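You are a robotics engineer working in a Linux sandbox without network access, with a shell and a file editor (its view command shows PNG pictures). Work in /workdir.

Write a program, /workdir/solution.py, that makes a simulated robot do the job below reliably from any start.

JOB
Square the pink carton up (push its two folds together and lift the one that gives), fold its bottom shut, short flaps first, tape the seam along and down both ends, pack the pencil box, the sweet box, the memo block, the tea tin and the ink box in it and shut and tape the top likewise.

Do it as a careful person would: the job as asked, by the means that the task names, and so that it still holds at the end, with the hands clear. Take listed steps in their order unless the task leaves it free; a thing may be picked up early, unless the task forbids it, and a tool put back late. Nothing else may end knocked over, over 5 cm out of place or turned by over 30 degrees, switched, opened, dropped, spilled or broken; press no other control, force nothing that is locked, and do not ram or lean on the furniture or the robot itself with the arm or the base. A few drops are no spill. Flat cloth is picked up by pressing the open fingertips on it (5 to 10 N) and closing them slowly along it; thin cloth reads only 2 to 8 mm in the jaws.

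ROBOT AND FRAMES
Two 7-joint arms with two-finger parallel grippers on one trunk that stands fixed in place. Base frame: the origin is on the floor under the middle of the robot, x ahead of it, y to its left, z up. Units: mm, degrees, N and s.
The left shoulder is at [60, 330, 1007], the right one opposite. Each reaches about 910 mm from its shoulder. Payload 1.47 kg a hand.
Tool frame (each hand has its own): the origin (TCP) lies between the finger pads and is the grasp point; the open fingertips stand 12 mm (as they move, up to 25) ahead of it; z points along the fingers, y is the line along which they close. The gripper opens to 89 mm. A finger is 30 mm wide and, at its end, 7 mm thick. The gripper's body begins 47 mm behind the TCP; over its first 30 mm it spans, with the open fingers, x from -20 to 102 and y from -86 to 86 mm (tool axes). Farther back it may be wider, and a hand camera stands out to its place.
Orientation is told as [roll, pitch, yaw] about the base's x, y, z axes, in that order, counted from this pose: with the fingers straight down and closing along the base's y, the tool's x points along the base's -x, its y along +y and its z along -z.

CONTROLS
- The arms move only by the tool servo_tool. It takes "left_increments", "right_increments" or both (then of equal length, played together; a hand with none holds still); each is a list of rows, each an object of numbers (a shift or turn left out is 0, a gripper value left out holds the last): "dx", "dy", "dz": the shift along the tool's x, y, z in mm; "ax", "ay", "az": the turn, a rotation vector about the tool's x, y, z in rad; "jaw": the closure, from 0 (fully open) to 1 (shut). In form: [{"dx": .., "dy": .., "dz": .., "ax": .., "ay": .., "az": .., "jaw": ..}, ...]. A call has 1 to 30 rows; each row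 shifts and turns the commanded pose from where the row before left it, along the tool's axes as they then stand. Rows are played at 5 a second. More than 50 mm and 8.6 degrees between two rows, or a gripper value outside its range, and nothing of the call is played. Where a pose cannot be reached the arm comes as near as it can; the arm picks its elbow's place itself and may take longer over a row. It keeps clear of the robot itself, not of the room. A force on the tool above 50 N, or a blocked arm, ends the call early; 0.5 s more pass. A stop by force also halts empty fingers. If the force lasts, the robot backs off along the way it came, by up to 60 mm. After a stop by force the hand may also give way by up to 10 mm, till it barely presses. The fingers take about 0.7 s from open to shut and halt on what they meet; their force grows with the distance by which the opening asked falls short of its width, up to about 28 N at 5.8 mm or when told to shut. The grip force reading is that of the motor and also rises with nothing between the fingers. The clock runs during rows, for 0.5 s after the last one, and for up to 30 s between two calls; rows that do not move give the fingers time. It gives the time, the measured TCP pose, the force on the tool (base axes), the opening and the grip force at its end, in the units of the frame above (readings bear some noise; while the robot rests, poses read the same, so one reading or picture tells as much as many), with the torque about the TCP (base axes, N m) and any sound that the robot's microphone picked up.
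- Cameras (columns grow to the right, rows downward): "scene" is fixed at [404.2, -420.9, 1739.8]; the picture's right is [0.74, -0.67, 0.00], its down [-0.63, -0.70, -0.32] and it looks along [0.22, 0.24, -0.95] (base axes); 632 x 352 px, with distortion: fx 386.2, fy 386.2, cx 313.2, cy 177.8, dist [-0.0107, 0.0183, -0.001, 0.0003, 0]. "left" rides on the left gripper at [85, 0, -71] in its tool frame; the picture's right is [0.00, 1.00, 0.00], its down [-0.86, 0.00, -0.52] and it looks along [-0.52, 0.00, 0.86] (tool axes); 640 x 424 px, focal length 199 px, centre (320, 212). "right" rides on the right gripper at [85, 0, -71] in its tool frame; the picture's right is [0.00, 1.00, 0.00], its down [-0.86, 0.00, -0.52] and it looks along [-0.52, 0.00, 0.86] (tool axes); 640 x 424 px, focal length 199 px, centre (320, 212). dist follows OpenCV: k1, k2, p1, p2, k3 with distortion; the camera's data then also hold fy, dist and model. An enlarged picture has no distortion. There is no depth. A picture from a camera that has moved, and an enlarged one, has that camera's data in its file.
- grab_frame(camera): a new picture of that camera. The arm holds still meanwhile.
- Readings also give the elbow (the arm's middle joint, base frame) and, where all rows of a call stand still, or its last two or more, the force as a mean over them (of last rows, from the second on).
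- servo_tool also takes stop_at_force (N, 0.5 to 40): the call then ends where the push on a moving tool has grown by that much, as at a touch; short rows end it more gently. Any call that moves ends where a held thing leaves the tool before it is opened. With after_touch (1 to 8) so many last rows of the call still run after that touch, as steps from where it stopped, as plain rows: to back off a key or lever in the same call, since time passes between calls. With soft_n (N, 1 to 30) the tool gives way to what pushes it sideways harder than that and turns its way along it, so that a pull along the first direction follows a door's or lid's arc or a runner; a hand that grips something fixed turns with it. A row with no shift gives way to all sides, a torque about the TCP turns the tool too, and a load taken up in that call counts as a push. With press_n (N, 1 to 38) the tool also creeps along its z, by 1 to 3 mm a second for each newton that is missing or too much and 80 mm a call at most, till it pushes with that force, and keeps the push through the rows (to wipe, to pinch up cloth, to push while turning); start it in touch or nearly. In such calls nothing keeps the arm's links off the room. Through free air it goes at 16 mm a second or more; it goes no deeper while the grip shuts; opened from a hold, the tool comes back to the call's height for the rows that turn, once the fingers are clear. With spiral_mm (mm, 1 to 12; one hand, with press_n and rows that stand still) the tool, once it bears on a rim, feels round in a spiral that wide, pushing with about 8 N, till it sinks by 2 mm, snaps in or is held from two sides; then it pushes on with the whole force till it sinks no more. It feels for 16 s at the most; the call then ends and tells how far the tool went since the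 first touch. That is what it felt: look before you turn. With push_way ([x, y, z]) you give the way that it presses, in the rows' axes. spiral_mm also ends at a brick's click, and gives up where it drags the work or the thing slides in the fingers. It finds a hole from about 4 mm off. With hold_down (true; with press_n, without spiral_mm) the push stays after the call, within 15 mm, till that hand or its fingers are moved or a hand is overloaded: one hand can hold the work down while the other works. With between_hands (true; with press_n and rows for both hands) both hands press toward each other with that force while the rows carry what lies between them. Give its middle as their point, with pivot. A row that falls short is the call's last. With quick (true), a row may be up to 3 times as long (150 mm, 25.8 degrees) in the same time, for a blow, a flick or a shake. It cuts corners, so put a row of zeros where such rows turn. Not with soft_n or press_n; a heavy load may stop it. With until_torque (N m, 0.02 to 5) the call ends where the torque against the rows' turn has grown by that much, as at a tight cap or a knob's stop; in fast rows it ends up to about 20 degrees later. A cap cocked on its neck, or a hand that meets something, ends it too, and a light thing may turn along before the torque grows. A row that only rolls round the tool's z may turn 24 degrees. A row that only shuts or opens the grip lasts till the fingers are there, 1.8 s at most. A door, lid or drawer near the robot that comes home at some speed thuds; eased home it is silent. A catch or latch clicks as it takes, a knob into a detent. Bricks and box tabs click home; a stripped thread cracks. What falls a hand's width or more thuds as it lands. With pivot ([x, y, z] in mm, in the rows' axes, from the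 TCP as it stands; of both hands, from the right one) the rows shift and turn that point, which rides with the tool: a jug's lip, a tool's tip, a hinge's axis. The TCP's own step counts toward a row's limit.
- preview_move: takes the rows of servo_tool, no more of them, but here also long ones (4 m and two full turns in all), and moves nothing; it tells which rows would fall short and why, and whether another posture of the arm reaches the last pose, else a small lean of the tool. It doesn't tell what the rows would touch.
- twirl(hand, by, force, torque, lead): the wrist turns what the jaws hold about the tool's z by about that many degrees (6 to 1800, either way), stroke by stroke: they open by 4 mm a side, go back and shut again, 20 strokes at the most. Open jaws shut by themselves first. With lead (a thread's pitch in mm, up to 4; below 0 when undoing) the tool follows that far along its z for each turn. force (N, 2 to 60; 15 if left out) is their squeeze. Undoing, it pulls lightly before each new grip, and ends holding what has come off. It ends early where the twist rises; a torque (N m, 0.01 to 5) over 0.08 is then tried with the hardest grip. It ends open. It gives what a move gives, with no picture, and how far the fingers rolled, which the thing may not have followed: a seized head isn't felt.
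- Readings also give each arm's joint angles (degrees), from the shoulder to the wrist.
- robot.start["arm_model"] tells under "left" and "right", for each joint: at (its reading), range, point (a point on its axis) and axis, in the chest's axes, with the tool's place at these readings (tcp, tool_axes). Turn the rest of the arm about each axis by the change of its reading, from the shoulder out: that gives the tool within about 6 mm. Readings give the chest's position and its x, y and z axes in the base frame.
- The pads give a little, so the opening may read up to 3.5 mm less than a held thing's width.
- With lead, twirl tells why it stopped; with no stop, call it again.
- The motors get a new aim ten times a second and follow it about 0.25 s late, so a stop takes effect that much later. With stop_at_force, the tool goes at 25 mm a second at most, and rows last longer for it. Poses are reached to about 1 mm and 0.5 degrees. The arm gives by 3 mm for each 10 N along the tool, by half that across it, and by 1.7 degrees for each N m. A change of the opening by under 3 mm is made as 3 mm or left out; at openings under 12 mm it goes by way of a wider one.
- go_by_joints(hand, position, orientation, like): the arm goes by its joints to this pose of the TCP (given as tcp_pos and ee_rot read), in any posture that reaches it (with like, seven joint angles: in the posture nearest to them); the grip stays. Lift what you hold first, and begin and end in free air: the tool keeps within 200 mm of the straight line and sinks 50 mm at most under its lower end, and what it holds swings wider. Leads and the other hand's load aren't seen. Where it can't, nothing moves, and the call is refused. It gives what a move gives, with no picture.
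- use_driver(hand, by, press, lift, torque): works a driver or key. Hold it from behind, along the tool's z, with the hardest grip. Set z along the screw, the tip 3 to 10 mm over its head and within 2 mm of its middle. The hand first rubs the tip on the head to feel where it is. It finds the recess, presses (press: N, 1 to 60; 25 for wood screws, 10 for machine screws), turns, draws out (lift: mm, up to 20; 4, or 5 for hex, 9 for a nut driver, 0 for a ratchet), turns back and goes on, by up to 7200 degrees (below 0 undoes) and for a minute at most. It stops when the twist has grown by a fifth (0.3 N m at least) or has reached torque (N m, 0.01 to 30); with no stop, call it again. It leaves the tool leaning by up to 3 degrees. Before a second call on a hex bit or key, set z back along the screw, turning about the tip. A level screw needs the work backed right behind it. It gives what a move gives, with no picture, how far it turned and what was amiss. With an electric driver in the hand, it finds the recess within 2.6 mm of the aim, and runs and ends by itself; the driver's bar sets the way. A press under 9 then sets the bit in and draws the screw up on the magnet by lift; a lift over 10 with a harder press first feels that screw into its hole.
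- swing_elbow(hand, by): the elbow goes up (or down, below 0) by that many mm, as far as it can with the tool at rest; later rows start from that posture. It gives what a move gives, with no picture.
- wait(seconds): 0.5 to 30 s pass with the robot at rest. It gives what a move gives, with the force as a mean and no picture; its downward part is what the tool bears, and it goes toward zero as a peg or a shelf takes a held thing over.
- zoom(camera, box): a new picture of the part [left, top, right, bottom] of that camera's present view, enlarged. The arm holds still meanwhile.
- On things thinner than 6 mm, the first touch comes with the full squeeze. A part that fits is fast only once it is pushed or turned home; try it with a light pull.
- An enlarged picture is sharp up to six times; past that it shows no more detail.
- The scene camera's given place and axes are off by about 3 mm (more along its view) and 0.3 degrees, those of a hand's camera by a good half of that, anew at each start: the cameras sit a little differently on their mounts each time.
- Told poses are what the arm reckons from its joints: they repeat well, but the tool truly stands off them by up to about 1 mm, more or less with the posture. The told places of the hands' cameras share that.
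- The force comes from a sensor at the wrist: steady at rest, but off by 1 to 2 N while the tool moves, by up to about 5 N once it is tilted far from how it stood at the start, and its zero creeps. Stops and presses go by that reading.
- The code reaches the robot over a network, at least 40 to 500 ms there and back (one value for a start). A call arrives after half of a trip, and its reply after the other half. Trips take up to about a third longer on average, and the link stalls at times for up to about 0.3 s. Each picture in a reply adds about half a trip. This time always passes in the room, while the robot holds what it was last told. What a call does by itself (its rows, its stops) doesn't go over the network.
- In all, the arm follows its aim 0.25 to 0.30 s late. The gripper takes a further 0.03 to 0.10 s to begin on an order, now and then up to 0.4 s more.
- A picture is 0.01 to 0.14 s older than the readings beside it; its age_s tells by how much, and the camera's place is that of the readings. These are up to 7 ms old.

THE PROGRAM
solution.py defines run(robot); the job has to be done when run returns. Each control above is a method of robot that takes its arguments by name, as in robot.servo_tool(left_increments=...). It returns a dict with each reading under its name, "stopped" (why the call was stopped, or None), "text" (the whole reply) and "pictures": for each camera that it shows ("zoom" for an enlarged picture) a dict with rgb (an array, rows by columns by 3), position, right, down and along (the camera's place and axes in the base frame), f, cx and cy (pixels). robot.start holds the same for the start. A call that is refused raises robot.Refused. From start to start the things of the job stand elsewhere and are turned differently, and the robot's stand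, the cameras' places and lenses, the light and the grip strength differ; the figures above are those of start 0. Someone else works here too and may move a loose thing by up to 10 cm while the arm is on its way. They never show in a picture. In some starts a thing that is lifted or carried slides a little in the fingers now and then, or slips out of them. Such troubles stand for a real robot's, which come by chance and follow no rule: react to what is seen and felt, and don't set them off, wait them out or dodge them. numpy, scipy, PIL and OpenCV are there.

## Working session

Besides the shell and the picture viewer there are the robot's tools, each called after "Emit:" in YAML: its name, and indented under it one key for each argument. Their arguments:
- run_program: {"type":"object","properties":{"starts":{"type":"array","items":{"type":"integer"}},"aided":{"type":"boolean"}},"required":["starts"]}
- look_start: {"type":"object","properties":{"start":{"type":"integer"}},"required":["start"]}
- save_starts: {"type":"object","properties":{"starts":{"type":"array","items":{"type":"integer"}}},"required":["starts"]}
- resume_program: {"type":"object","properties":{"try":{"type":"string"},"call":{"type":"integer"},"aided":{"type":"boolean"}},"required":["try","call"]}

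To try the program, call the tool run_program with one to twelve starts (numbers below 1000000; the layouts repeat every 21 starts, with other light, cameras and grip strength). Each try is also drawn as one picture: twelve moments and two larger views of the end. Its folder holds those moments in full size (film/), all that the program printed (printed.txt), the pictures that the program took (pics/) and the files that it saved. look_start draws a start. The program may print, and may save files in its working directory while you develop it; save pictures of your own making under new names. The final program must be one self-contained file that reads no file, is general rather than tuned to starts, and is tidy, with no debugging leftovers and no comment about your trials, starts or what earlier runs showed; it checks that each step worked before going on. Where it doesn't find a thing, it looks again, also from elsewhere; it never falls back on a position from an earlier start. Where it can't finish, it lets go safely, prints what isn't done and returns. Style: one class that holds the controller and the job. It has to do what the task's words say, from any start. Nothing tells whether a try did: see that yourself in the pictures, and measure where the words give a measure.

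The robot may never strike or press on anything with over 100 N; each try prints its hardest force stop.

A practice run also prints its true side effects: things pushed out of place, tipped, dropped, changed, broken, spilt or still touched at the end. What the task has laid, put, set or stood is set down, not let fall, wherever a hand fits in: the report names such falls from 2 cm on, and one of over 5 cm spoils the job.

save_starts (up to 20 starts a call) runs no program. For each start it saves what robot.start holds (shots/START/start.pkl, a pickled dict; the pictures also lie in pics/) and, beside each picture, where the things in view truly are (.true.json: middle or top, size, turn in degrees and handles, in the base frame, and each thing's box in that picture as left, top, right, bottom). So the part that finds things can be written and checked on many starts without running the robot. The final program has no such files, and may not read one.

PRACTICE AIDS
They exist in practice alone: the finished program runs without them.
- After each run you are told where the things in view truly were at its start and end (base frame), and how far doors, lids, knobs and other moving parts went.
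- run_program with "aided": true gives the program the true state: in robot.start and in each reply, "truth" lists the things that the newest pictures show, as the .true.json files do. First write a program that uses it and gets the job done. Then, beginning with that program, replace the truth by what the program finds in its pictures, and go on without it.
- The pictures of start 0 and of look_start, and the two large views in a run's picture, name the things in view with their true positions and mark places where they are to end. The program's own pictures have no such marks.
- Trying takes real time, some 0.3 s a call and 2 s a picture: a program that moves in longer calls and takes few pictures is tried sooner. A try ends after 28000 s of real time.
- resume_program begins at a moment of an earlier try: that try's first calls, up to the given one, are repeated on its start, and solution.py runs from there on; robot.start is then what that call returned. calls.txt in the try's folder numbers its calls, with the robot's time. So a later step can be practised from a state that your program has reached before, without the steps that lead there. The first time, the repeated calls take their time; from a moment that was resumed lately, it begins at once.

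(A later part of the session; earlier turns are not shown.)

```bash
cd /workdir && cat src/ctl.py
```

```text
class CartonPacker:
    """The controller of both arms, the cameras' evaluation and the job itself."""

    def __init__(self, robot):
        self.robot = robot
        self.state = robot.start
        self.model = robot.start["arm_model"]
        self.aim = {hand: self.pose(hand) for hand in SIDE}
        self.load = {hand: None for hand in SIDE}
        self.start_pose = dict(self.aim)
        self.mount = {camera: np.zeros(6) for camera in ("scene", *SIDE)}
        self.table_edge = np.inf
        self.goods = {}
        self.size = {name: GOODS[name][0] for name in GOODS}
        self.depth = 24.0
        self.packed = []
        self.gun_home = None
        self.centre, self.yaw = BOX_SPOT, -90.0

    # ---------------------------------------------------------------- readings

    def pose(self, hand):
        angles = Rotation.from_euler("xyz", self.state[hand + "_ee_rot"], degrees=True)
        return vec(*self.state[hand + "_tcp_pos"]), angles.as_matrix() @ LEVEL_TOOL

    def force(self, hand):
        return vec(*self.state[hand + "_wrist_force"])

    def opening(self, hand):
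        return self.state[hand + "_grip_width"]

    def shoulder(self, hand):
        return vec(60, 330 * SIDE[hand], TABLE)

    @staticmethod
    def require(condition, trouble):
        if not condition:
            raise RuntimeError(trouble)

    # -------------------------------------------------------------- kinematics

    def forward(self, hand, joints):
        """The tool's pose and each joint's point and axis at these joint angles."""
        model = self.model[hand]
        axes = np.array(model["axis"], float)
        axes /= np.linalg.norm(axes, axis=1, keepdims=True)
        turns = Rotation.from_rotvec(axes * np.radians(joints - model["at"])[:, None]).as_matrix()
        frame, shift = np.eye(3), vec(*self.state["chest position"])
        points, ways = [], []
        for point, axis, turn in zip(np.array(model["point"], float), axes, turns):
            points.append(frame @ point + shift)
            ways.append(frame @ axis)
            shift = shift + frame @ (point - turn @ point)
            frame = frame @ turn
        tool = frame @ model["tcp"] + shift, frame @ np.array(model["tool_axes"]).T
        return tool, np.array(points), np.array(ways)

    def inverse(self, hand, pose, joints, rounds=25):
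        """Joint angles near the given ones for a pose, and by how much they miss it."""
        low, high = (np.array(self.model[hand]["range"], float) + [4, -4]).T
        for _ in range(rounds):
            (position, axes), points, ways = self.forward(hand, joints)
            twist = Rotation.from_matrix(pose[1] @ axes.T).as_rotvec()
            error = np.r_[pose[0] - position, 200 * twist]
            miss = np.linalg.norm(error)
            if miss < 0.5:
                break
            error *= min(1, 100 / miss)
            jacobian = np.vstack([np.cross(ways, position - points).T, 200 * ways.T])
            for _ in range(2):
                gain = np.linalg.solve(jacobian @ jacobian.T + 100 * np.eye(6), error)
                moved = joints + np.degrees(jacobian.T @ gain)
                stuck = (moved < low) | (moved > high)
                if not stuck.any():
                    break
                jacobian[:, stuck] = 0
            joints = np.clip(moved, low, high)
        return joints, miss

    def ease(self, hand, joints, path):
        """How well the arm follows a path from a posture: 65 at best, -100 or less if it cannot."""
        low, high = np.array(self.model[hand]["range"], float).T
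        track = [joints]
        for start, end in zip(path, path[1:]):
            count = steps(start, end, 60, 15)
            for k in range(1, count + 1):
                joints, miss = self.inverse(hand, between(start, end, k / count), joints)
                if miss > 1.5:
                    return -100 - miss
                track.append(joints)
        track = np.array(track)
        room = np.minimum(track - low, high - track).min()
        wrist = max(0, track[:, 5].min(), -track[:, 5].max())
        stretch = max(0, 42 - track[:, 3].min())
        return (min(room, 35) + min(wrist, 30) - 2 * stretch - 0.1 * np.abs(track[:, 2]).max()
                - 0.2 * max(0, -track[:, 1].min() - 30))

    def best_posture(self, hand, path, wide=True):
        """(ease, joint angles at the start) of the posture that suits a path best."""
        uppers = [(10, 10, 0, 100)] + wide * [(-35, 35, 45, 110), (-60, 60, 80, 120)]
        wrists = [(0, 60)] + wide * [(80, 60), (-80, 60), (0, -40)]
        best, tried = (-np.inf, None), []
        for upper in uppers:
            for wrist in wrists:
                for roll in (-110, 0, 110):
                    joints, miss = self.inverse(hand, path[0], vec(*upper, *wrist, roll), 40)
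                    if miss > 1 or any(np.abs(joints - old).max() < 20 for old in tried):
                        continue
                    tried.append(joints)
                    ease = self.ease(hand, joints, path)
                    if ease > best[0]:
                        best = ease, joints
        return best

    # ------------------------------------------------------------------ motion

    def move(self, left=None, right=None, step=35.0, turn=7.0, touch=None):
        """Play the hands' waypoints together; True if the force `touch` ended it early."""
        ways = {hand: way if isinstance(way, list) else [way]
                for hand, way in (("left", left), ("right", right)) if way is not None}
        rows = {hand: [] for hand in ways}
        last = {hand: self.aim[hand] for hand in ways}
        for index in range(max(map(len, ways.values()))):
            goals = {hand: way[min(index, len(way) - 1)] for hand, way in ways.items()}
            count = max(steps(last[hand], goal, step, turn) for hand, goal in goals.items())
            for hand, goal in goals.items():
                rows[hand] += [between(last[hand], goal, k / count) + tuple(goal[2:])
                               for k in range(1, count + 1)]
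                last[hand] = goal[:2]
        while any(rows.values()):
            wanted = dict(self.aim)
            stop = self.play({hand: rows[hand][:30] for hand in rows}, touch)
            if not stop:
                rows = {hand: rows[hand][30:] for hand in rows}
            elif "held thing" not in stop:
                self.require(touch, "the hand met something on its way")
                return True
            else:
                # Empty fingers that spring back from a push also raise this stop.
                self.require(not any(self.lost(hand) for hand in SIDE), "a held thing slipped out")
                found = re.search(r"row (\d+)", stop)
                done = int(found.group(1)) - 1 if found else 0
                rest = {hand: rows[hand][done:] if hand in rows else [wanted[hand]]
                        for hand in SIDE}
                return self.move(step=min(1.5 * step, 45), turn=8.0, touch=touch, **rest)
        return False

    def play(self, poses, touch):
        """One servo call through these poses; returns why it was stopped, if it was."""
        arguments = {"stop_at_force": touch} if touch else {}
        for hand, way in poses.items():
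            position, axes = self.aim[hand]
            rows = []
            for goal in way:
                shift = axes.T @ (goal[0] - position)
                twist = Rotation.from_matrix(axes.T @ goal[1]).as_rotvec()
                row = dict(zip(("dx", "dy", "dz", "ax", "ay", "az"), map(float, [*shift, *twist])))
                if len(goal) > 2:
                    row["jaw"] = float(np.clip(1 - goal[2] / OPEN, 0, 1))
                rows.append(row)
                position, axes = goal[:2]
            arguments[hand + "_increments"] = rows
            self.aim[hand] = position, axes
        self.state = self.robot.servo_tool(**arguments)
        stop = self.state["stopped"]
        for hand in SIDE:
            if stop or f"{hand} hand out of reach" in self.state["text"]:
                short = np.linalg.norm(self.aim[hand][0] - self.pose(hand)[0])
                self.aim[hand] = self.pose(hand)
                self.require(stop or short < 25, f"the {hand} hand cannot reach its aim")
        return stop

    def settle(self, hand):
        """In free air the hand is where it is aimed: drop what stops have added up."""
        self.aim[hand] = self.pose(hand)

    def jaws(self, hand, opening):
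        row = {"jaw": float(np.clip(1 - opening / OPEN, 0, 1))}
        self.state = self.robot.servo_tool(**{hand + "_increments": [row]})
        return self.opening(hand)

    def lost(self, hand):
        return self.load[hand] is not None and self.opening(hand) < 12

    def wait(self, seconds):
        self.state = self.robot.wait(seconds=seconds)

    def jump(self, hand, pose, joints):
        angles = Rotation.from_matrix(pose[1] @ LEVEL_TOOL).as_euler("xyz", degrees=True)
        self.state = self.robot.go_by_joints(hand=hand, position=pose[0].tolist(),
                                             orientation=angles.tolist(), like=joints.tolist())
        self.settle(hand)

    def rest_pose(self, hand, axes=None):
        if axes is None:
            axes = tool_axes(-Z, SIDE[hand] * Y)
        return vec(400, 420 * SIDE[hand], TABLE + 350), axes

    def prepare(self, hand, path):
        """Make sure that the arm can follow a path, changing its posture aside if need be."""
        joints = vec(*self.state[hand + "_joint angles"])
        direct = self.ease(hand, joints, [self.aim[hand]] + path)
        if direct > 50:
            return
        aside = self.rest_pose(hand, path[0][1])
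        ease, joints = self.best_posture(hand, [aside] + path)
        self.require(max(ease, direct) > -100, f"the {hand} arm cannot follow the way")
        if ease > direct + 8:
            self.rise(hand)
            self.move(**{hand: (aside[0], self.aim[hand][1])}, step=45)
            self.jump(hand, aside, joints)

    def rise(self, hand):
        """Lift a hand over all that stands on the table, drawing it in if the arm is stretched."""
        position, axes = self.aim[hand]
        if position[2] < TABLE + 240:
            out = (position - self.shoulder(hand)) * (1, 1, 0)
            high = vec(*position[:2], TABLE + 250) - unit(out) * max(0, np.linalg.norm(out) - 640)
            self.move(**{hand: (high, axes)}, step=45)

    def go_to_rest(self, hands=SIDE):
        for hand in hands:
            pose = self.rest_pose(hand)
            if steps(self.pose(hand), pose, 10, 5) > 1:
                self.rise(hand)
                self.jump(hand, pose, self.best_posture(hand, [pose], wide=False)[1])
```

```bash
cd /workdir && cat src/see.py
```

```text
    # ------------------------------------------------------------------ seeing

    def view(self, camera, points, margin=40):
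        """An enlarged picture of the part of a camera's view in which these points lie."""
        lens = dict(self.robot.start["pictures"][camera])
        if camera in SIDE:
            (was, before), (position, axes) = self.start_pose[camera], self.pose(camera)
            turn = axes @ before.T
            lens.update({key: turn @ lens[key] for key in ("right", "down", "along")},
                        position=position + turn @ (lens["position"] - was))
        around = np.reshape(points, (-1, 1, 3)) + oblong(2 * margin, 2 * margin)
        pixels = project(lens, around.reshape(-1, 3))
        size = vec(*lens["rgb"].shape[1::-1])
        low = np.clip(pixels.min(axis=0), 0, size - 60)
        high = np.clip(pixels.max(axis=0), low + 50, size - 1)
        box = [int(value) for value in (*low, *high)]
        picture = self.robot.zoom(camera=camera, box=box)["pictures"]["zoom"]
        return self.tint(self.mounted(picture, self.mount[camera]))

    @staticmethod
    def mounted(picture, error):
        """A picture whose camera is shifted (mm) and turned (degrees) along its own axes."""
        axes = np.column_stack([picture["right"], picture["down"], picture["along"]])
        right, down, along = (axes @ Rotation.from_rotvec(np.radians(error[3:])).as_matrix()).T
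        return dict(picture, position=picture["position"] + axes @ error[:3],
                    right=right, down=down, along=along)

    def calibrate(self):
        """Find how the hand cameras sit on their mounts, from views of the room in four poses."""
        scene = self.view("scene", GOODS_AREA)
        pictures = {hand: [] for hand in SIDE}
        for x, y, z, yaw, lean in ((440, 330, 330, -45, 45), (520, 220, 260, 5, 40),
                                   (440, 190, 340, 25, 60), (500, 300, 250, -25, 22)):
            poses = {hand: (vec(x, side * y, TABLE + z),
                            leaning(heading(side * yaw), lean, heading(side * yaw)), OPEN)
                     for hand, side in SIDE.items()}
            self.move(**poses, step=45)
            self.wait(0.6)
            for hand in SIDE:
                pictures[hand].append(self.robot.zoom(camera=hand, box=[80, 0, 560, 300])["pictures"]["zoom"])
        for hand in SIDE:
            self.mount[hand] = self.mount_error(pictures[hand])
        self.find_table_edge()
        # The scene camera is shifted till it sees the goods where the left camera does.
        near, offsets = self.view("left", GOODS_AREA), []
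        for name in GOODS:
            if self.find_good(scene, name):
                seen = self.goods[name][0]
                if self.find_good(near, name) and np.linalg.norm(self.goods[name][0] - seen) < 25:
                    offsets.append(self.goods[name][0] - seen)
        if offsets:
            self.mount["scene"][:3] = [np.median(offsets, axis=0) @ scene[axis]
                                       for axis in ("right", "down", "along")]
        self.go_to_rest()

    def mount_error(self, pictures):
        """The error of a mount under which the rays to the same spots meet best."""
        sift = cv2.SIFT_create(contrastThreshold=0.015, enable_precise_upscale=True)
        spots = [sift.detectAndCompute(cv2.cvtColor(picture["rgb"], cv2.COLOR_RGB2GRAY), None)
                 for picture in pictures]
        pairs = []
        for i, j in combinations(range(len(pictures)), 2):
            matches = cv2.BFMatcher().knnMatch(spots[i][1], spots[j][1], k=2)
            pixels = np.array([(spots[i][0][best.queryIdx].pt, spots[j][0][best.trainIdx].pt)
                               for best, second in matches if best.distance < 0.8 * second.distance])
            if len(pixels):
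                pairs.append((i, j, pixels[np.linalg.norm(pixels[:, 0] - pixels[:, 1], axis=1) > 5]))

        def skews(error):
            views = [self.mounted(picture, error) for picture in pictures]
            angles = []
            for i, j, pixels in pairs:
                base = views[j]["position"] - views[i]["position"]
                one, two = rays(views[i], pixels[:, 0]), rays(views[j], pixels[:, 1])
                spread = np.hypot(*(np.linalg.norm(np.cross(base, ray), axis=1) for ray in (one, two)))
                angles.append(np.degrees(np.cross(one, two) @ base / spread))
            return np.concatenate(angles)

        error, usual = np.zeros(6), vec(2, 2, 3, 0.25, 0.25, 0.25)
        if pairs:
            for limit in (1.0, 0.3):
                sound = np.abs(skews(error)) < limit
                error = least_squares(lambda error: np.r_[skews(error)[sound] / (limit / 3), error / usual],
                                      error, loss="soft_l1").x
        return error

    def tint(self, picture):
        """Add each pixel's colour and brightness against the table's, and its place on it."""
        light = np.log(cv2.GaussianBlur(picture["rgb"].astype(np.float32), (0, 0), 1.0) + 8)
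        colour = light[..., 0] - light[..., 1] + 1j * (light[..., 2] - light[..., 1])
        rows, columns = np.indices(colour.shape)
        floor = on_plane(picture, np.stack([columns, rows], axis=-1), TABLE)
        bare = ((np.abs(floor[..., 0] - 700) < 195) & (floor[..., 1] > -650)
                & (floor[..., 1] < min(self.table_edge - 10, 480))
                & (colour.real + colour.imag < 0.2) & (light[..., 1] > 4.4))
        if bare.sum() < 200:
            bare[:] = True
        table = np.median(colour.real[bare]) + 1j * np.median(colour.imag[bare])
        return dict(picture, colour=colour - table, floor=floor,
                    light=light[..., 1] - np.median(light[..., 1][bare]))

    @staticmethod
    def scale(picture, point):
        """Millimetres to a pixel at a point."""
        return max((point - picture["position"]) @ picture["along"], 30) / picture["f"]

    @staticmethod
    def coloured(picture, name):
        direction, tolerance, least, most = COLOURS[name]
        colour = picture["colour"]
        return ((np.abs(wrap(np.angle(colour, deg=True) - direction)) < tolerance)
                & (np.abs(colour) > least) & (np.abs(colour) < most)).astype(np.uint8)

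    @staticmethod
    def blobs(mask, speck, gap):
        """The outlines in a mask, largest first, less specks and gaps of so many pixels."""
        for action, size in ((cv2.MORPH_OPEN, speck), (cv2.MORPH_CLOSE, gap)):
            disc = cv2.getStructuringElement(cv2.MORPH_ELLIPSE, (int(size / 2) * 2 + 1,) * 2)
            mask = cv2.morphologyEx(mask, action, disc)
        outlines = cv2.findContours(mask, cv2.RETR_EXTERNAL, cv2.CHAIN_APPROX_NONE)[0]
        return sorted(outlines, key=cv2.contourArea, reverse=True)

    @staticmethod
    def filled(picture, outlines):
        mask = np.zeros(picture["colour"].shape, np.uint8)
        for outline in outlines:
            cv2.fillPoly(mask, [np.int32(np.round(outline * 8))], 1, shift=3)
        return mask

    @staticmethod
    def distances(mask):
        """Each pixel's distance from the mask's border, below zero inside."""
        outside, inside = (cv2.distanceTransform(part, cv2.DIST_L2, 5) for part in (1 - mask, mask))
        return np.clip(np.where(mask, 0.5 - inside, outside - 0.5), -300, 300)

    def fit(self, sights, panels, guess, slack):
        """Fit a shape's values so that the outline of its panels runs along the masks' borders.

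        A sight is (picture, mask, weight).  Also gives the share of the outline that agrees.
        """
        shares = np.linspace(0.06, 0.94, 8)[:, None, None, None]

        def edges(values):
            corners = panels(values)
            return (corners + shares * (np.roll(corners, 1, axis=1) - corners)).reshape(-1, 3)

        def read(field, pixels):
            return map_coordinates(field, pixels.T[::-1], order=1, mode="nearest")

        values = guess = np.array(guess, float)
        middle = edges(values).mean(axis=0)
        fields = [self.distances(mask) * self.scale(picture, middle) for picture, mask, _ in sights]
        weights = [weight for *_, weight in sights]
        for tolerance in (15, 5, 2):
            rims = []
            for picture, mask, _ in sights:
                drawn = self.distances(self.filled(picture, project(picture, panels(values))))
                pixels = project(picture, edges(values))
                rims.append((read(drawn, pixels) > -1.3) & (pixels > 2).all(axis=1)
                            & (pixels < vec(*mask.shape[::-1]) - 3).all(axis=1))

            def gaps(values):
                points = edges(values)
                return [read(field, project(sight[0], points[rim]))
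                        for sight, field, rim in zip(sights, fields, rims)]

            def misses(values):
                return np.concatenate([weight * gap for weight, gap in zip(weights, gaps(values))]
                                      + [(values - guess) / slack])

            values = least_squares(misses, values, loss="cauchy", f_scale=tolerance,
                                   ftol=1e-3, max_nfev=25).x
        agree = np.concatenate([np.abs(gap) * weight < 3 for weight, gap in zip(weights, gaps(values))])
        return values, agree.mean() if agree.size > 12 else 0.0

    def find_table_edge(self):
        """The first sharp step in colour, going left over the table, that runs all along it."""
        xs, ys = np.arange(520, 860, 4.0), np.arange(180, 640, 2.0)
        grid = np.stack(np.broadcast_arrays(xs[:, None], ys, TABLE), axis=-1)
        for camera in ("left", "scene"):
            picture = self.view(camera, grid[::20, ::20], 10)
            pixels = project(picture, grid).astype(np.float32)
            rgb = cv2.remap(np.log(picture["rgb"].astype(np.float32) + 8), pixels[..., 0],
                            pixels[..., 1], cv2.INTER_LINEAR, borderMode=cv2.BORDER_REPLICATE)
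            step = np.percentile(np.abs(rgb[:, 4:] - rgb[:, :-4]).sum(axis=2), 35, axis=0)
            found = np.flatnonzero(step > 0.25)
            if found.size:
                self.table_edge = ys[2 + found[0] + np.argmax(step[found[0]:found[0] + 6])]
                return
        raise RuntimeError("the table's left edge was not seen")

    def good_panels(self, name, size):
        round_ = name == "tea tin" and size[0] == size[1]
        return solid(circle(size[0] / 2) if round_ else oblong(*size[:2]), size[2])

    def good_outlines(self, picture, name):
        """The convex outlines in a picture that have a good's colour and about its size."""
        mask = self.coloured(picture, name)
        if name == "sweet box":
            # White also shows on the labels of the others.
            others = [outline for other in GOODS if other != name
                      for outline in self.good_outlines(picture, other)]
            mask &= (self.distances(self.filled(picture, others)) > 2) & (picture["light"] > -0.6)
        rows, columns = mask.shape
        pixel = self.scale(picture, picture["floor"][rows // 2, columns // 2])
        length, width, _ = GOODS[name]
        patches = []
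        for outline in self.blobs(mask, 2.0 / pixel, 5 / pixel)[:25]:
            hull = cv2.convexHull(outline)[:, 0]
            points = on_plane(picture, hull, TABLE + 15)
            middle = (points.min(axis=0) + points.max(axis=0)) / 2
            if 470 < middle[0] < 1000 and -500 < middle[1] < self.table_edge + 15:
                patches.append((cv2.contourArea(np.float32(points[:, :2])), middle, hull))
        patches.sort(key=lambda patch: -patch[0])
        outlines = []
        while patches:
            # A label may cut the colour into pieces.
            area, middle, _ = patches[0]
            near = [patch[0] >= 0.1 * area and np.linalg.norm(patch[1] - middle) < 0.8 * length
                    for patch in patches]
            hull = cv2.convexHull(np.vstack([patch[2] for patch in compress(patches, near)]))[:, 0]
            patches = [patch for patch, taken in zip(patches, near) if not taken]
            area = cv2.contourArea(np.float32(on_plane(picture, hull, TABLE + 15)[:, :2]))
            if 0.45 < area / (length * width) < 4.5:
                outlines.append(hull)
        return outlines

    def find_good(self, picture, name):
        """Fit a good, lying on its base or on its side, in a picture; True if it is there."""
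        length, width, height = GOODS[name]
        best = 0.6, None, None
        for outline in self.good_outlines(picture, name)[:4]:
            sights = [(picture, self.filled(picture, [outline]), 1.0)]
            (x, y), sides, yaw = cv2.minAreaRect(
                np.float32(on_plane(picture, outline, TABLE + height / 2)[:, :2]))
            yaw += 90 * (sides[0] < sides[1])
            turns = (0, 30, 60) if length == width and name != "tea tin" else (0,)
            options = [((length, width, height), turn, 0) for turn in turns]
            options += [((length, height, width), turn, 0.15) for turn in (0, 90)]
            for size, turn, doubt in options:
                if best[0] > 1 - doubt:
                    break
                panels = self.good_panels(name, size)
                values, agree = self.fit(sights, lambda values: placed(panels, *values),
                                         (x, y, yaw + turn), 100)
                if agree - doubt > best[0]:
                    best = agree - doubt, values, size
        _, values, size = best
        if size is not None:
            self.goods[name], self.size[name] = (vec(*values[:2], TABLE), values[2]), size
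        return size is not None

    def survey_goods(self):
        """Find the goods that are not packed yet, from above and, if need be, from close by."""
        picture = self.view("scene", GOODS_AREA)
        missing = [name for name in GOODS
                   if name not in self.packed and not self.find_good(picture, name)]
        for x, y in ((700, 120), (680, 330), (720, -40)):
            if not missing:
                return
            way = unit(vec(x, y, TABLE) - self.shoulder("left"))
            pose = vec(x, y, TABLE + 300) - 180 * way, leaning(way, 35, way)
            self.prepare("left", [pose])
            self.move(left=pose + (OPEN,), step=45)
            picture = self.view("left", GOODS_AREA)
            missing = [name for name in missing if not self.find_good(picture, name)]
        self.require(not missing, "not found: " + ", ".join(missing))

    def sight_good(self, name):
        return self.find_good(self.view("left", self.goods[name][0], 130), name)

    @staticmethod
    def tube_panels(x, y, yaw, angle):
        """The carton lying on its front wall, whose middle is at x, y, and open by an angle."""
        rise = vec(150 * cos(angle), 0, 150 * sin(angle) + 3)
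        left, right = vec(LEFT_FOLD, 0, 1.5), vec(105, 0, 1.5)
        panels = []
        for start, end in ((left, right), (right, right + rise - 3 * X),
                           (right + rise - 3 * X, left + rise), (left + rise, left)):
            for inset, half in ((0, LONG_HINGE), (3, LONG_HINGE + FLAP)):
                near, far = start + inset * unit(end - start), end - inset * unit(end - start)
                panels.append([near - half * Y, far - half * Y, far + half * Y, near + half * Y])
        return placed(np.array(panels), x, y, yaw)

    @staticmethod
    def box_panels(level, x, y, yaw, *angles):
        """The standing carton; the angles are those of its upper flaps, in turn from the far one."""
        walls = oblong(2 * HALF_LONG + 2, 2 * HALF_WIDE + 2) + (level - LONG_HINGE) * Z
        panels = list(solid(walls, LONG_HINGE + SHORT_HINGE))
        for turn, angle in zip(range(0, 360, 90), angles):
            out, across = heading(turn), heading(turn + 90)
            half, span, hinge = ((HALF_WIDE, 102, LONG_HINGE) if turn % 180
                                 else (HALF_LONG, 72, SHORT_HINGE))
            root = half * out + (level + hinge) * Z
            foot = half * out + max(level - hinge - FLAP, 2) * Z
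            for tip in (root + FLAP * (Z * cos(angle) - out * sin(angle)), foot):
                panels.append([root - span * across, root + span * across,
                               tip + span * across, tip - span * across])
        return placed(np.array(panels), x, y, yaw)

    def pink_sight(self, camera, panels, margin, weight=1.0):
        """A camera's sight of the pink patches that belong to a carton expected as `panels`."""
        picture = self.view(camera, panels, margin)
        pixel = self.scale(picture, panels.mean(axis=(0, 1)))
        expected = self.filled(picture, project(picture, panels))
        outlines = self.blobs(self.coloured(picture, "carton"), 3 / pixel, 7 / pixel)
        outlines = [outline for outline in outlines
                    if (self.filled(picture, [outline]) & expected).sum() * pixel ** 2 > 1500]
        return picture, self.filled(picture, outlines), weight

    def fit_carton(self, panels, guess, slack):
        """Measure the carton with all three cameras; the hands are to be watching it."""
        guess = np.array(guess, float)
        for margin in (70, 140):
            scene = self.pink_sight("scene", panels(guess), margin, 0.2)
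            picture, mask, _ = scene
            if mask.any():
                expected = self.filled(picture, project(picture, panels(guess)))
                height = panels(guess)[..., 2].mean()
                seen, was = (on_plane(picture, np.argwhere(part).mean(axis=0)[::-1], height)
                             for part in (mask, expected))
                if np.linalg.norm(seen - was) > 25:
                    guess[:2] += (seen - was)[:2]
            sights = [scene] + [self.pink_sight(hand, panels(guess), margin) for hand in SIDE]
            for turn in (0, 25, -25):
                start = guess + turn * (np.arange(len(guess)) == 2)
                values, self.agreement = self.fit(sights, panels, start, slack)
                if self.agreement > 0.6:
                    return values
        raise RuntimeError("the carton is not seen as it should be")

    def find_flat(self):
        """The middle of the flat carton's front wall, and its yaw."""
        area = vec(680, -150, TABLE) + oblong(460, 900)
        for camera in ("scene", "right", "left"):
            if camera == "right":
                self.watch(vec(600, -150, TABLE))
            picture = self.view(camera, area)
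            for outline in self.blobs(self.coloured(picture, "carton"), 3, 5)[:3]:
                points = on_plane(picture, outline[:, 0], TABLE + 6)
                (x, y), sides, yaw = cv2.minAreaRect(np.float32(points[:, :2]))
                if abs(max(sides) - 357) < 35 and abs(min(sides) - 250) < 35:
                    yaw = wrap(yaw + 90 * (sides[0] > sides[1]), 180) - 90
                    return vec(x, y, TABLE) - heading(yaw) * (LEFT_FOLD + RIGHT_FOLD) / 2, yaw
        raise RuntimeError("the flat carton was not found")

    def sight_tube(self, middle, yaw, angle):
        values = self.fit_carton(lambda values: self.tube_panels(*values),
                                 (*middle[:2], yaw, angle), 60)
        return vec(*values[:2], TABLE), values[2], values[3]

    def sight_box(self, level, short, long):
        """Measure the standing carton; gives the angles of its upper flaps."""
        values = self.fit_carton(lambda values: self.box_panels(level, *values),
                                 (*self.centre[:2], self.yaw, short, long, short, long),
                                 vec(60, 60, 30, 4, 4, 4, 4))
        self.centre, self.yaw = vec(*values[:2], TABLE), values[2]
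        return values[3:]

    def gun_seen(self, picture):
        """(middle of the handle, yaw) of the lying tape gun, by its two blue parts; or None."""
        hubs, handles = [], []
        for outline in self.blobs(self.coloured(picture, "tape gun"), 3, 5)[:8]:
            points = on_plane(picture, outline[:, 0], TABLE + GUN_HEIGHT + 20)
            (x, y), sides, _ = cv2.minAreaRect(np.float32(points[:, :2]))
            if 55 < min(sides) and max(sides) < 95:
                hubs.append((vec(x, y, TABLE), outline))
            elif 12 < min(sides) < 48 and 100 < max(sides) < 160:
                handles.append((vec(x, y, TABLE), outline))
        panels = np.concatenate([solid(circle(HUB_RADIUS) + HUB, 0.5),
                                 solid(oblong(126, 17.5) + vec(7, -1, -15), 30)]) + GUN_HEIGHT * Z
        for (hub, round_outline), (handle, long_outline) in product(hubs, handles):
            if abs(np.linalg.norm(hub - handle) - 127) < 20:
                sights = [(picture, self.filled(picture, [round_outline, long_outline]), 1.0)]
                values, agree = self.fit(sights, lambda values: placed(panels, *values),
                                         (*handle[:2], bearing(hub - handle) - 12), 100)
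                if agree > 0.6:
                    return vec(*values[:2], TABLE), values[2]
        return None

    def find_gun(self):
        """Look down on the table's right part, from one place after another."""
        for x, y in ((560, -560), (560, -330), (540, -720), (640, -450), (560, -100)):
            pose = vec(x, y, TABLE + 300), leaning(X, GUN_SLANT, X)
            self.prepare("right", [pose])
            self.move(right=pose + (OPEN,), step=45)
            area = vec(720, y, TABLE) + oblong(520, 640)
            found = (self.gun_seen(self.view("right", area))
                     or self.gun_seen(self.view("scene", area)))
            if found:
                return found
        raise RuntimeError("the tape gun was not found")

    def sight_gun(self, middle, yaw):
        return self.gun_seen(self.view("right", middle + np.outer((-60, 180), heading(yaw)), 140))

    def sight_grip(self):
        """Where the right hand holds the gun: along it, over its middle plane, and the slant."""
        position, axes = self.pose("right")

        def hub(grip):
            point, slant = self.gun_grip(np.eye(3), np.zeros(3), grip)
            return position + (solid(circle(HUB_RADIUS) + HUB, 0.5) - point) @ slant @ axes.T

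        picture = self.view("right", hub(self.grip), 70)
        outlines = self.blobs(self.coloured(picture, "tape gun"), 3, 5)[:1]
        grip, agree = self.fit([(picture, self.filled(picture, outlines), 3.0)], hub, self.grip, 20)
        return grip if agree > 0.7 else None

    def tape_runs(self, picture, start, end, across):
        """Whether a strip of tape lies without a gap between two points of the carton."""
        line = np.linspace(start, end, int(np.linalg.norm(end - start) / 2))
        pixels = project(picture, line[:, None] + np.outer(np.arange(-50, 51), across))
        pixels = pixels.astype(np.float32)
        pink = cv2.remap(self.coloured(picture, "carton"), pixels[..., 0], pixels[..., 1],
                         cv2.INTER_NEAREST, borderValue=1)
        return bool(((pink == 0).sum(axis=1) > 30).all())

    def is_taped(self, level):
        """Look along the seam and at both ends."""
        if self.look_at_box(level, 90, 90).min() < 80:
            return False
        along = heading(self.yaw)
        left = np.cross(Z, along)
        top = self.centre + (level + LONG_HINGE + 1.5) * Z
        far, near = top + (HALF_LONG + 1.5) * along, top - (HALF_LONG + 1.5) * along
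        if not self.tape_runs(self.view("left", [far, near], 70), far - 5 * along, near + 5 * along, left):
            return False
        for edge, offset in ((far, 125 * along - 150 * left), (near, -170 * along - 130 * left)):
            pose = top + offset + 90 * Z, leaning(-unit(offset), 22, offset)
            self.prepare("right", [pose])
            self.move(right=pose + (OPEN,), step=40)
            picture = self.view("right", [edge, edge - 60 * Z], 60)
            if not self.tape_runs(picture, edge - 12 * Z, edge - 40 * Z, left):
                return False
        return True
```

```bash
cd /workdir && sed -n 1,400p src/job.py
```

```text
    # ------------------------------------------------------- handling the goods

    def grasp_pose(self, name, centre, grasp):
        """The left hand's pose with its fingers on the sides of a good that stands at `centre`."""
        way, tilt, offset, height = grasp
        point = (centre + way * (offset + 0.12 * tilt)
                 + Z * (max(4.0, height - 0.2 * abs(tilt)) + 16 * abs(sin(tilt))))
        return tip_at(point, leaning(way, tilt, way), opening=self.size[name][1])

    def pick_path(self, name, grasp):
        """From a look straight down on a good, by way of its grasp, to the lift."""
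        centre = self.goods[name][0]
        position, axes = pose = self.grasp_pose(name, centre, grasp)
        beyond = (position + axes @ HAND_CAMERA - centre) @ grasp.way - 15
        return [(position + 120 * Z - beyond * grasp.way, axes), raised(pose, 50), pose,
                raised(pose, 50)]

    def grasp_ways(self, name, yaw):
        length, width, _ = self.size[name]
        period = 180 if length != width else 30 if name == "tea tin" else 90
        return [heading(yaw + turn) for turn in range(0, 360, period)]

    def gap(self, points, but):
        """The least distance from points on the table to the other goods and the flat carton."""
        things = [(*self.goods[name], self.size[name][:2]) for name in self.goods
                  if name != but and name not in self.packed]
        if self.flat:
            middle, yaw = self.flat
            things.append((middle + heading(yaw) * (LEFT_FOLD + RIGHT_FOLD) / 2, yaw, (357, 250)))
        beyond = [np.abs((points - centre) @ turned(Z, yaw))[:, :2] - vec(*size) / 2
                  for centre, yaw, size in things]
        return min((np.linalg.norm(np.maximum(part, 0), axis=1).min() for part in beyond),
                   default=np.inf)

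    def room_for(self, name, centre, yaw, fingers=True):
        """The gap round a good at this place, and round the fingers that grip it there."""
        length, width, _ = self.size[name]
        points = [(x * length / 2, y * width / 2, 0) for x in np.linspace(-1, 1, 7) for y in (-1, 0, 1)]
        if fingers:
            points += [(x, y * (width / 2 + 20), 0) for x in (-16, 0, 16) for y in (-1, 1)]
        return self.gap(centre + np.array(points) @ turned(Z, yaw).T, name)

    def finger_room(self, name, way):
        reach = self.size[name][1] / 2 + 20
        points = [way * x + np.cross(Z, way) * y for x in (-16, 0, 16) for y in (-reach, reach)]
        return self.gap(self.goods[name][0] + np.array(points), name)

    def clear_of_carton(self, path):
        """Whether the hand keeps off the open carton, with its long flaps splayed, at these poses."""
        points = np.concatenate([position + HAND @ axes.T for position, axes in path])
        u, v, z = np.abs((points - self.centre) @ turned(Z, self.yaw)).T
        return not ((u < HALF_LONG + 8) & (v < np.clip(z - 18, 85, 135)) & (z < 180)).any()

    def choose_grasp(self, name, after, tilts, offset=0.0, height=None):
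        """The left hand's easiest grasp of a good, given the poses `after` it; or None."""
        height = self.size[name][2] - 26 if height is None else height
        for tilt in tilts:
            options = []
            for way in self.grasp_ways(name, self.goods[name][1]):
                grasp, room = Grasp(way, tilt, offset, height), self.finger_room(name, way)
                path = self.pick_path(name, grasp)
                if room > 1 and (self.flat or self.clear_of_carton(path)):
                    ease = self.best_posture("left", path + after(grasp), wide=False)[0]
                    options.append((ease - 2 * max(0, 10 - room), grasp))
            ease, grasp = max(options, key=lambda option: option[0], default=(-np.inf, None))
            if ease > 20:
                return grasp
        return None

    def pick(self, name, grasp, after):
        """Look at a good from close by and grip it; False if it is not where it was expected."""
        expected, path = self.goods[name][0], self.pick_path(name, grasp)
        self.prepare("left", path + after(grasp))
        self.move(left=path[0] + (OPEN,), step=45)
        self.settle("left")
        size = self.size[name]
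        if not self.sight_good(name):
            return False
        centre, yaw = self.goods[name]
        ways = self.grasp_ways(name, yaw)
        way = grasp.way if len(ways) > 4 else max(ways, key=lambda other: other @ grasp.way)
        if np.linalg.norm(centre - expected) > 25 or way @ grasp.way < cos(15) or size != self.size[name]:
            return False
        pose = self.grasp_pose(name, centre, grasp._replace(way=way))
        self.move(left=[raised(pose, 65) + (size[1] + 20,), raised(pose, 42)])
        if not self.move(left=pose, step=5, touch=5) and abs(self.jaws("left", 0) - size[1]) < 6:
            self.load["left"] = name
            return True
        self.jaws("left", size[1] + 20)
        self.move(left=raised(pose, 90))
        return False

    def lower(self, pose):
        """Lower the left hand's load to a pose; gives how far over that it met something."""
        touched = self.move(left=raised(pose, -10), step=4, touch=3)
        self.require(not self.lost("left"), "a held thing slipped out")
        self.require(touched, "a good found nothing to stand on")
        return self.pose("left")[0][2] - pose[0][2]

    def let_go(self, opening):
        self.load["left"] = None
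        self.jaws("left", opening)

    def carry(self, hand, step, *arguments):
        """Run a step; gives False instead of failing if the hand's load slips out."""
        try:
            return step(*arguments)
        except RuntimeError:
            if not self.lost(hand):
                raise
        self.load[hand] = None
        self.move(**{hand: raised(self.pose(hand), 60)}, step=20)
        return False

    def drag(self, hand, start, goal, opening):
        """Press the fingertips on a flat thing and slide it over the table, if it is felt there."""
        self.prepare(hand, [raised(start, 100), start, goal, raised(goal, 100)])
        self.move(**{hand: [raised(start, 100) + (opening,), raised(start, 24)]}, step=45)
        self.settle(hand)
        if self.move(**{hand: raised(start, -10)}, step=3, touch=3):
            depth = self.pose(hand)[0][2] - start[0][2] - 2.5
            self.move(**{hand: [raised(start, depth), raised(goal, depth)]}, step=14, turn=3)
        self.move(**{hand: [raised(self.aim[hand], 15), raised(self.aim[hand], 100)]}, step=25)
        self.settle(hand)

    def pull_nearer(self, name):
        """Slide a good that cannot be gripped where it lies toward free room near the left arm."""
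        centre, yaw = self.goods[name]
        length, width, height = self.size[name]
        toward = bearing(vec(620, 190, TABLE) - centre)
        least = min(6, self.room_for(name, centre, yaw, False))
        shifts = [far * heading(toward + turn) for turn in (0, 30, -30, 60, -60, 90, -90)
                  for far in (120, 60)]
        shifts = [shift for shift in shifts if (centre + shift)[1] < self.table_edge - 70
                  and all(self.room_for(name, centre + share * shift, yaw, False) >= least
                          for share in (0.25, 0.5, 0.75, 1))]
        for shift, tilt, hand in product(shifts[:2], (20, 42, 56), SIDE):
            outward = unit(centre - self.shoulder(hand))
            inset = -heading(yaw) * (heading(yaw) @ outward) * (length - width) / 2
            start = tip_at(centre + inset + height * Z, leaning(outward, tilt, outward), -16)
            goal = start[0] + shift, start[1]
            if self.best_posture(hand, [raised(start, 100), start, goal], wide=False)[0] > 10:
                return self.drag(hand, start, goal, 22)

    def parking_spot(self, name):
        x, inset = PARKING[name][int(self.table_edge < 305)]
        return vec(x, self.table_edge - inset, TABLE)

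    def stand_at(self, name, spot, grasp):
        """Stand the good in the left hand on a spot, lengthwise along the table's left edge."""
        pose = self.grasp_pose(name, spot, grasp._replace(way=X))
        height = max(self.aim["left"][0][2] - pose[0][2], 60)
        self.move(left=[(vec(*self.aim["left"][0][:2], pose[0][2] + height), self.aim["left"][1]),
                        raised(pose, height), raised(pose, 24)], step=25)
        self.lower(pose)
        self.let_go(self.size[name][1] + 20)
        self.move(left=raised(pose, 100))
        self.goods[name] = spot, 0.0
        return True

    def park(self, name, spots):
        """Move a good to the first of some spots that is free and in reach, else slide it nearer."""
        for spot in spots:
            def after(grasp):
                pose = self.grasp_pose(name, spot, grasp._replace(way=X))
                return [raised(pose, 60), pose]

            if np.linalg.norm(spot - self.goods[name][0]) > 16 and self.room_for(name, spot, 0) > 5:
                grasp = self.choose_grasp(name, after, (0, 15, 28, 42, -20))
                if grasp:
                    return self.pick(name, grasp, after) and self.stand_at(name, spot, grasp)
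        self.pull_nearer(name)
        return False

    def clear_table(self):
        """Move the goods out of the way of the carton and the hands."""
        self.flat = self.find_flat()
        self.survey_goods()
        tries = dict.fromkeys(GOODS, 0)
        by_the_way = [vec(x, y, TABLE) for y in (110, 40, 180) for x in (680, 580)]
        while waiting := [name for name in GOODS
                          if np.linalg.norm(self.goods[name][0] - self.parking_spot(name)) > 16]:
            name = min(waiting, key=lambda name: (
                np.linalg.norm(self.goods[name][0] - self.shoulder("left")) + 100 * tries[name]
                + 400 * (self.room_for(name, self.parking_spot(name), 0) <= 5)))
            tries[name] += 1
            self.require(tries[name] < 8, f"the {name} could not be moved aside")
            if not self.carry("left", self.park, name, [self.parking_spot(name)] + by_the_way):
                self.go_to_rest()
                self.survey_goods()
        self.flat = None

    # ---------------------------------------------------------------- squaring

    def watch(self, centre, way=Y):
        """Hold both hands high beside the carton, their cameras toward it."""
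        poses = {}
        centre = np.clip(centre, vec(520, -130, TABLE), vec(660, 60, TABLE))
        for hand, side in SIDE.items():
            out = side * way
            position = np.minimum(centre + 250 * out + 370 * Z, vec(610, np.inf, np.inf))
            poses[hand] = position, leaning(-out, 38, out), OPEN
            self.prepare(hand, [poses[hand][:2]])
        self.move(**poses, step=45)
        for hand in SIDE:
            self.settle(hand)

    def bring_flat_carton(self):
        """Slide the flat carton to the working place; gives its front wall's middle and yaw."""
        middle, yaw = self.find_flat()
        for _ in range(6):
            if np.linalg.norm(middle - FLAT_SPOT) < 60:
                self.watch(FLAT_SPOT - 50 * Y)
                middle, yaw = self.sight_tube(middle, yaw, 2)[:2]
                if np.linalg.norm(middle - FLAT_SPOT) < 20 and abs(yaw + 90) < 8:
                    return middle, yaw
            start, goal = (tip_at(point + 105 * heading(angle) + 9 * Z,
                                  tool_axes(-Z, heading(angle + 90)), opening=OPEN)
                           for point, angle in ((middle, yaw), (FLAT_SPOT, -90)))
            self.move(left=self.rest_pose("left"), step=45)
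            self.drag("right", start, goal, OPEN)
            self.move(right=self.rest_pose("right", goal[1]), step=45)
            middle, yaw = self.find_flat()
        raise RuntimeError("the flat carton could not be brought within reach")

    @staticmethod
    def fold_pose(middle, yaw, angle, squeeze, lift=0.0, across=0.0):
        """The right fingers at the right fold of a tube that is open by `angle`."""
        along = heading(yaw)
        point = (middle + along * (RIGHT_FOLD - squeeze - 150 * (1 - cos(angle)))
                 + Z * (lift + 150 * (sin(angle) - sin(2))) + across * np.cross(Z, along))
        return tip_at(point, tool_axes(-Z, along), -16, 44)

    def push_folds(self, middle, yaw, height):
        """Push the two folds together and lift the right one; True if the tube opened."""
        along = heading(yaw)

        def left(squeeze, lift, lean=2):
            point = middle + along * (LEFT_FOLD + squeeze) + Z * (lift + 32 * (sin(lean) - sin(2)))
            return tip_at(point, leaning(along, lean, -along), -16, 44)

        def right(angle, squeeze, lift):
            return self.fold_pose(middle, yaw, angle, squeeze, lift)

        self.move(left=[left(-30, 200) + (44,), left(-12, 70), left(-12, 8)],
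                  right=[right(2, -30, 200) + (44,), right(2, -12, 70), right(2, -12, 8)])
        self.require(self.move(left=left(-12, -6), step=1.5, touch=2), "the table was not felt")
        low = self.pose("left")[0][2] - left(0, 0)[0][2] + 0.8
        self.require(self.move(right=right(2, -12, -6), step=1.5, touch=2), "the table was not felt")
        high = self.pose("right")[0][2] - right(2, 0, 0)[0][2] + height
        plan = ((2, -8), (2, 8), (4, 12), (4, 26), (7, 25), (10, 22), (15, 16), (22, 11), (32, 8))
        self.move(left=[left(squeeze, low) for _, squeeze in plan],
                  right=[right(angle, squeeze, high - max(0, angle - 15) / 6)
                         for angle, squeeze in plan], step=4)
        opened = abs(self.force("left") @ along) < 14
        if opened:
            plan = ((45, 4, 2), (55, 3, 2), (66, 2, 10), (77, 2, 18), (87, 2, 24))
            lefts = [left(squeeze + 1, low, lean) for _, squeeze, lean in plan]
            rights = [right(angle, squeeze, high - 3 - angle / 22) for angle, squeeze, _ in plan]
            self.move(left=lefts, right=rights, step=6)
            self.wait(7)
            self.move(left=lefts[::-1] + [left(0, low)] * 2,
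                      right=[right(angle, squeeze, high - 6) for angle, squeeze in
                             ((82, 0), (77, 0), (66, 0), (55, 0), (45, -2), (35, -5), (25, -12))],
                      step=8)
        self.move(left=[left(-14, low + 2), left(-20, 200)],
                  right=[right(25, -25, high), right(25, -35, 160)], step=20)
        return opened

    def overbend(self, middle, yaw):
        """Pin the lowest flap and bend the tube well past square, so that it stays square."""
        along = heading(yaw)
        across = np.cross(Z, along)
        pinning = leaning(across, 65, Z)

        def pin(back, lift):
            return tip_at(middle + 20 * along - back * across + lift * Z, pinning, -16, 35)

        def wall(angle):
            point = (middle + along * (105 + 133 * cos(angle)) - 20 * across
                     + Z * (1.5 + 133 * sin(angle)))
            return tip_at(point, tool_axes(-Z, along), -16, 44)

        def fold(angle, squeeze=0, lift=-14):
            return self.fold_pose(middle, yaw, angle, squeeze, lift, -20)

        entry = [raised((middle - 190 * along - 230 * across, pinning), 260), pin(215, 110),
                 pin(170, 14), pin(112, 11)]
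        self.prepare("left", entry)
        self.move(left=[entry[0] + (35,)] + entry[1:],
                  right=[fold(20, -25, 150) + (44,), fold(20, -14)])
        self.require(self.move(left=pin(112, -8), step=3, touch=4), "the flap was not felt")
        self.move(left=raised(self.pose("left"), -14))
        self.move(right=[fold(angle) for angle in range(20, 86, 5)]
                  + [wall(angle) for angle in range(95, 136, 5)], step=10)
        self.wait(8)
        self.move(right=[wall(angle) for angle in range(130, 89, -10)]
                  + [fold(angle, -3) for angle in (80, 70, 60)] + [fold(60, -30, 127)], step=15)
        self.move(left=[pin(112, 13), pin(200, 30), entry[1], entry[0]], step=25)

    def square_up(self):
        middle, yaw = self.bring_flat_carton()
        angle = 2
        for height in (7.5, 9.5, 6.0, 7.5):
            opened = self.push_folds(middle, yaw, height)
            self.watch(middle)
            middle, yaw, angle = self.sight_tube(middle, yaw, 45 if opened else 2)
            if angle > 18:
                break
        self.require(angle > 18, "the carton did not open")
        for _ in range(2):
            self.overbend(middle, yaw)
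            self.watch(middle)
            middle, yaw, angle = self.sight_tube(middle, yaw, 90)
            if angle > 70:
                break
        self.require(angle > 70, "the carton does not stay square")
        self.centre, self.yaw = middle + heading(yaw) * 75 * cos(angle), yaw

    # ---------------------------------------------------------- turning it over

    def roll_over(self, start, goal, ways, half, rolls, swing):
        """Clamp the carton between both hands and roll it about the line between them.

        `start` and `goal` are that line's middle, `ways` its yaws, `swing` its top height.
        """
        def pose(hand, share, gap, height):
            line = heading(ways[0] + (ways[1] - ways[0]) * share)
            out = SIDE[hand] * line
            axes = turned(line, rolls[0] + (rolls[1] - rolls[0]) * share) @ leaning(-out, 60, Z)
            middle = start + (goal - start) * share
            return tip_at(vec(*middle[:2], height) + out * (half + gap), axes, 16, 45)

        top = TABLE + swing
        arc = [(0, start[2] + 20), (0.15, top - 8), (0.3, top), (0.5, top + 2), (0.7, top),
               (0.85, top - 8), (1, goal[2] + 15), (1, goal[2] + 2)]
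        for hand in SIDE:
            self.prepare(hand, [pose(hand, 0, 110, TABLE + 280), pose(hand, 0, 50, start[2])]
                         + [pose(hand, share, 0, height) for share, height in arc]
                         + [pose(hand, 1, 110, TABLE + 280)])
        self.move(**{hand: [pose(hand, 0, 110, TABLE + 280) + (53,),
                            pose(hand, 0, 75, start[2] + 40), pose(hand, 0, 35, start[2])]
                     for hand in SIDE})
        self.move(**{hand: pose(hand, 0, -8, start[2]) for hand in SIDE}, step=5)
        squeeze = (self.force("left") - self.force("right")) @ heading(ways[0]) / 2
        self.require(squeeze > 4, "the carton is not between the hands")
        self.move(**{hand: [pose(hand, share, -8, height) for share, height in arc]
                     for hand in SIDE}, step=10, turn=4)
        self.move(**{hand: pose(hand, 1, 6, goal[2] + 2) for hand in SIDE}, step=4)
        self.move(**{hand: [pose(hand, 1, 40, goal[2] + 2), pose(hand, 1, 110, TABLE + 280)]
                     for hand in SIDE})

    def stand_bottom_up(self):
        self.roll_over(self.centre + HALF_WIDE * Z, BOX_SPOT + ON_FLAPS * Z,
                       (self.yaw + 180, 90), HALF_LONG + 1.5, (-40, 50), 160)
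        self.centre, self.yaw = BOX_SPOT, -90.0

    def turn_upright(self):
        """Two quarter turns: on to one end, then on to the taped bottom."""
        self.look_at_box(ON_FLAPS, 90, 90)
        lying = BOX_SPOT + (HALF_LONG + 1.5) * Z
        self.roll_over(self.centre + ON_FLAPS * Z, lying, (self.yaw + 90, 90), HALF_WIDE + 1.5,
                       (-62, 28), 176)
        self.roll_over(lying - 28 * X, PACKING_SPOT + (ON_BOTTOM + 28) * Z, (90, 90),
                       HALF_WIDE + 1.5, (-62, 28), 148)
        self.centre, self.yaw = PACKING_SPOT, 0.0

    # ------------------------------------------------------------------- flaps

    def sides(self):
        """The way from the carton to the left hand: the normal of its walls that is nearest y."""
        return heading(90 + wrap(self.yaw, 90))

    def look_at_box(self, level, short, long):
        """Measure the standing carton, whose upper flaps are about at these angles."""
        self.watch(self.centre, self.sides())
        return self.sight_box(level, short, long)

    def flap_pose(self, hand, half, hinge, angle, lean, gap=0.0, radius=52.0, face=1):
        """Fingertips on the outer (1) or inner (-1) face of the flap on that hand's side."""
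        out = SIDE[hand] * self.sides()
        axes = leaning(-out, lean, out)
        board, normal = Z * cos(angle) - out * sin(angle), out * cos(angle) + Z * sin(angle)
        clear = 1.5 + gap + 16 * abs(axes[:, 0] @ normal)
        point = self.centre + half * out + hinge * Z + radius * board + face * clear * normal
        return tip_at(point, axes)

    def fold_short_flaps(self, level):
        """Card keeps three fifths of a bend, so the flaps are bent far into the carton."""
        def pose(hand, angle, gap=0, radius=52):
            return self.flap_pose(hand, HALF_LONG, level + SHORT_HINGE, angle,
                                  np.interp(angle, (100, 150), (25, 10)), gap, radius)

        self.move(**{hand: [pose(hand, 0, 50, 120) + (18,), pose(hand, 0, 20)] for hand in SIDE})
        self.move(**{hand: [pose(hand, angle) for angle in range(0, 151, 10)] for hand in SIDE},
                  step=10)
        self.wait(7)
        self.move(**{hand: [pose(hand, angle) for angle in range(140, 59, -20)]
                     + [pose(hand, 50, 70)] for hand in SIDE}, step=18)
```

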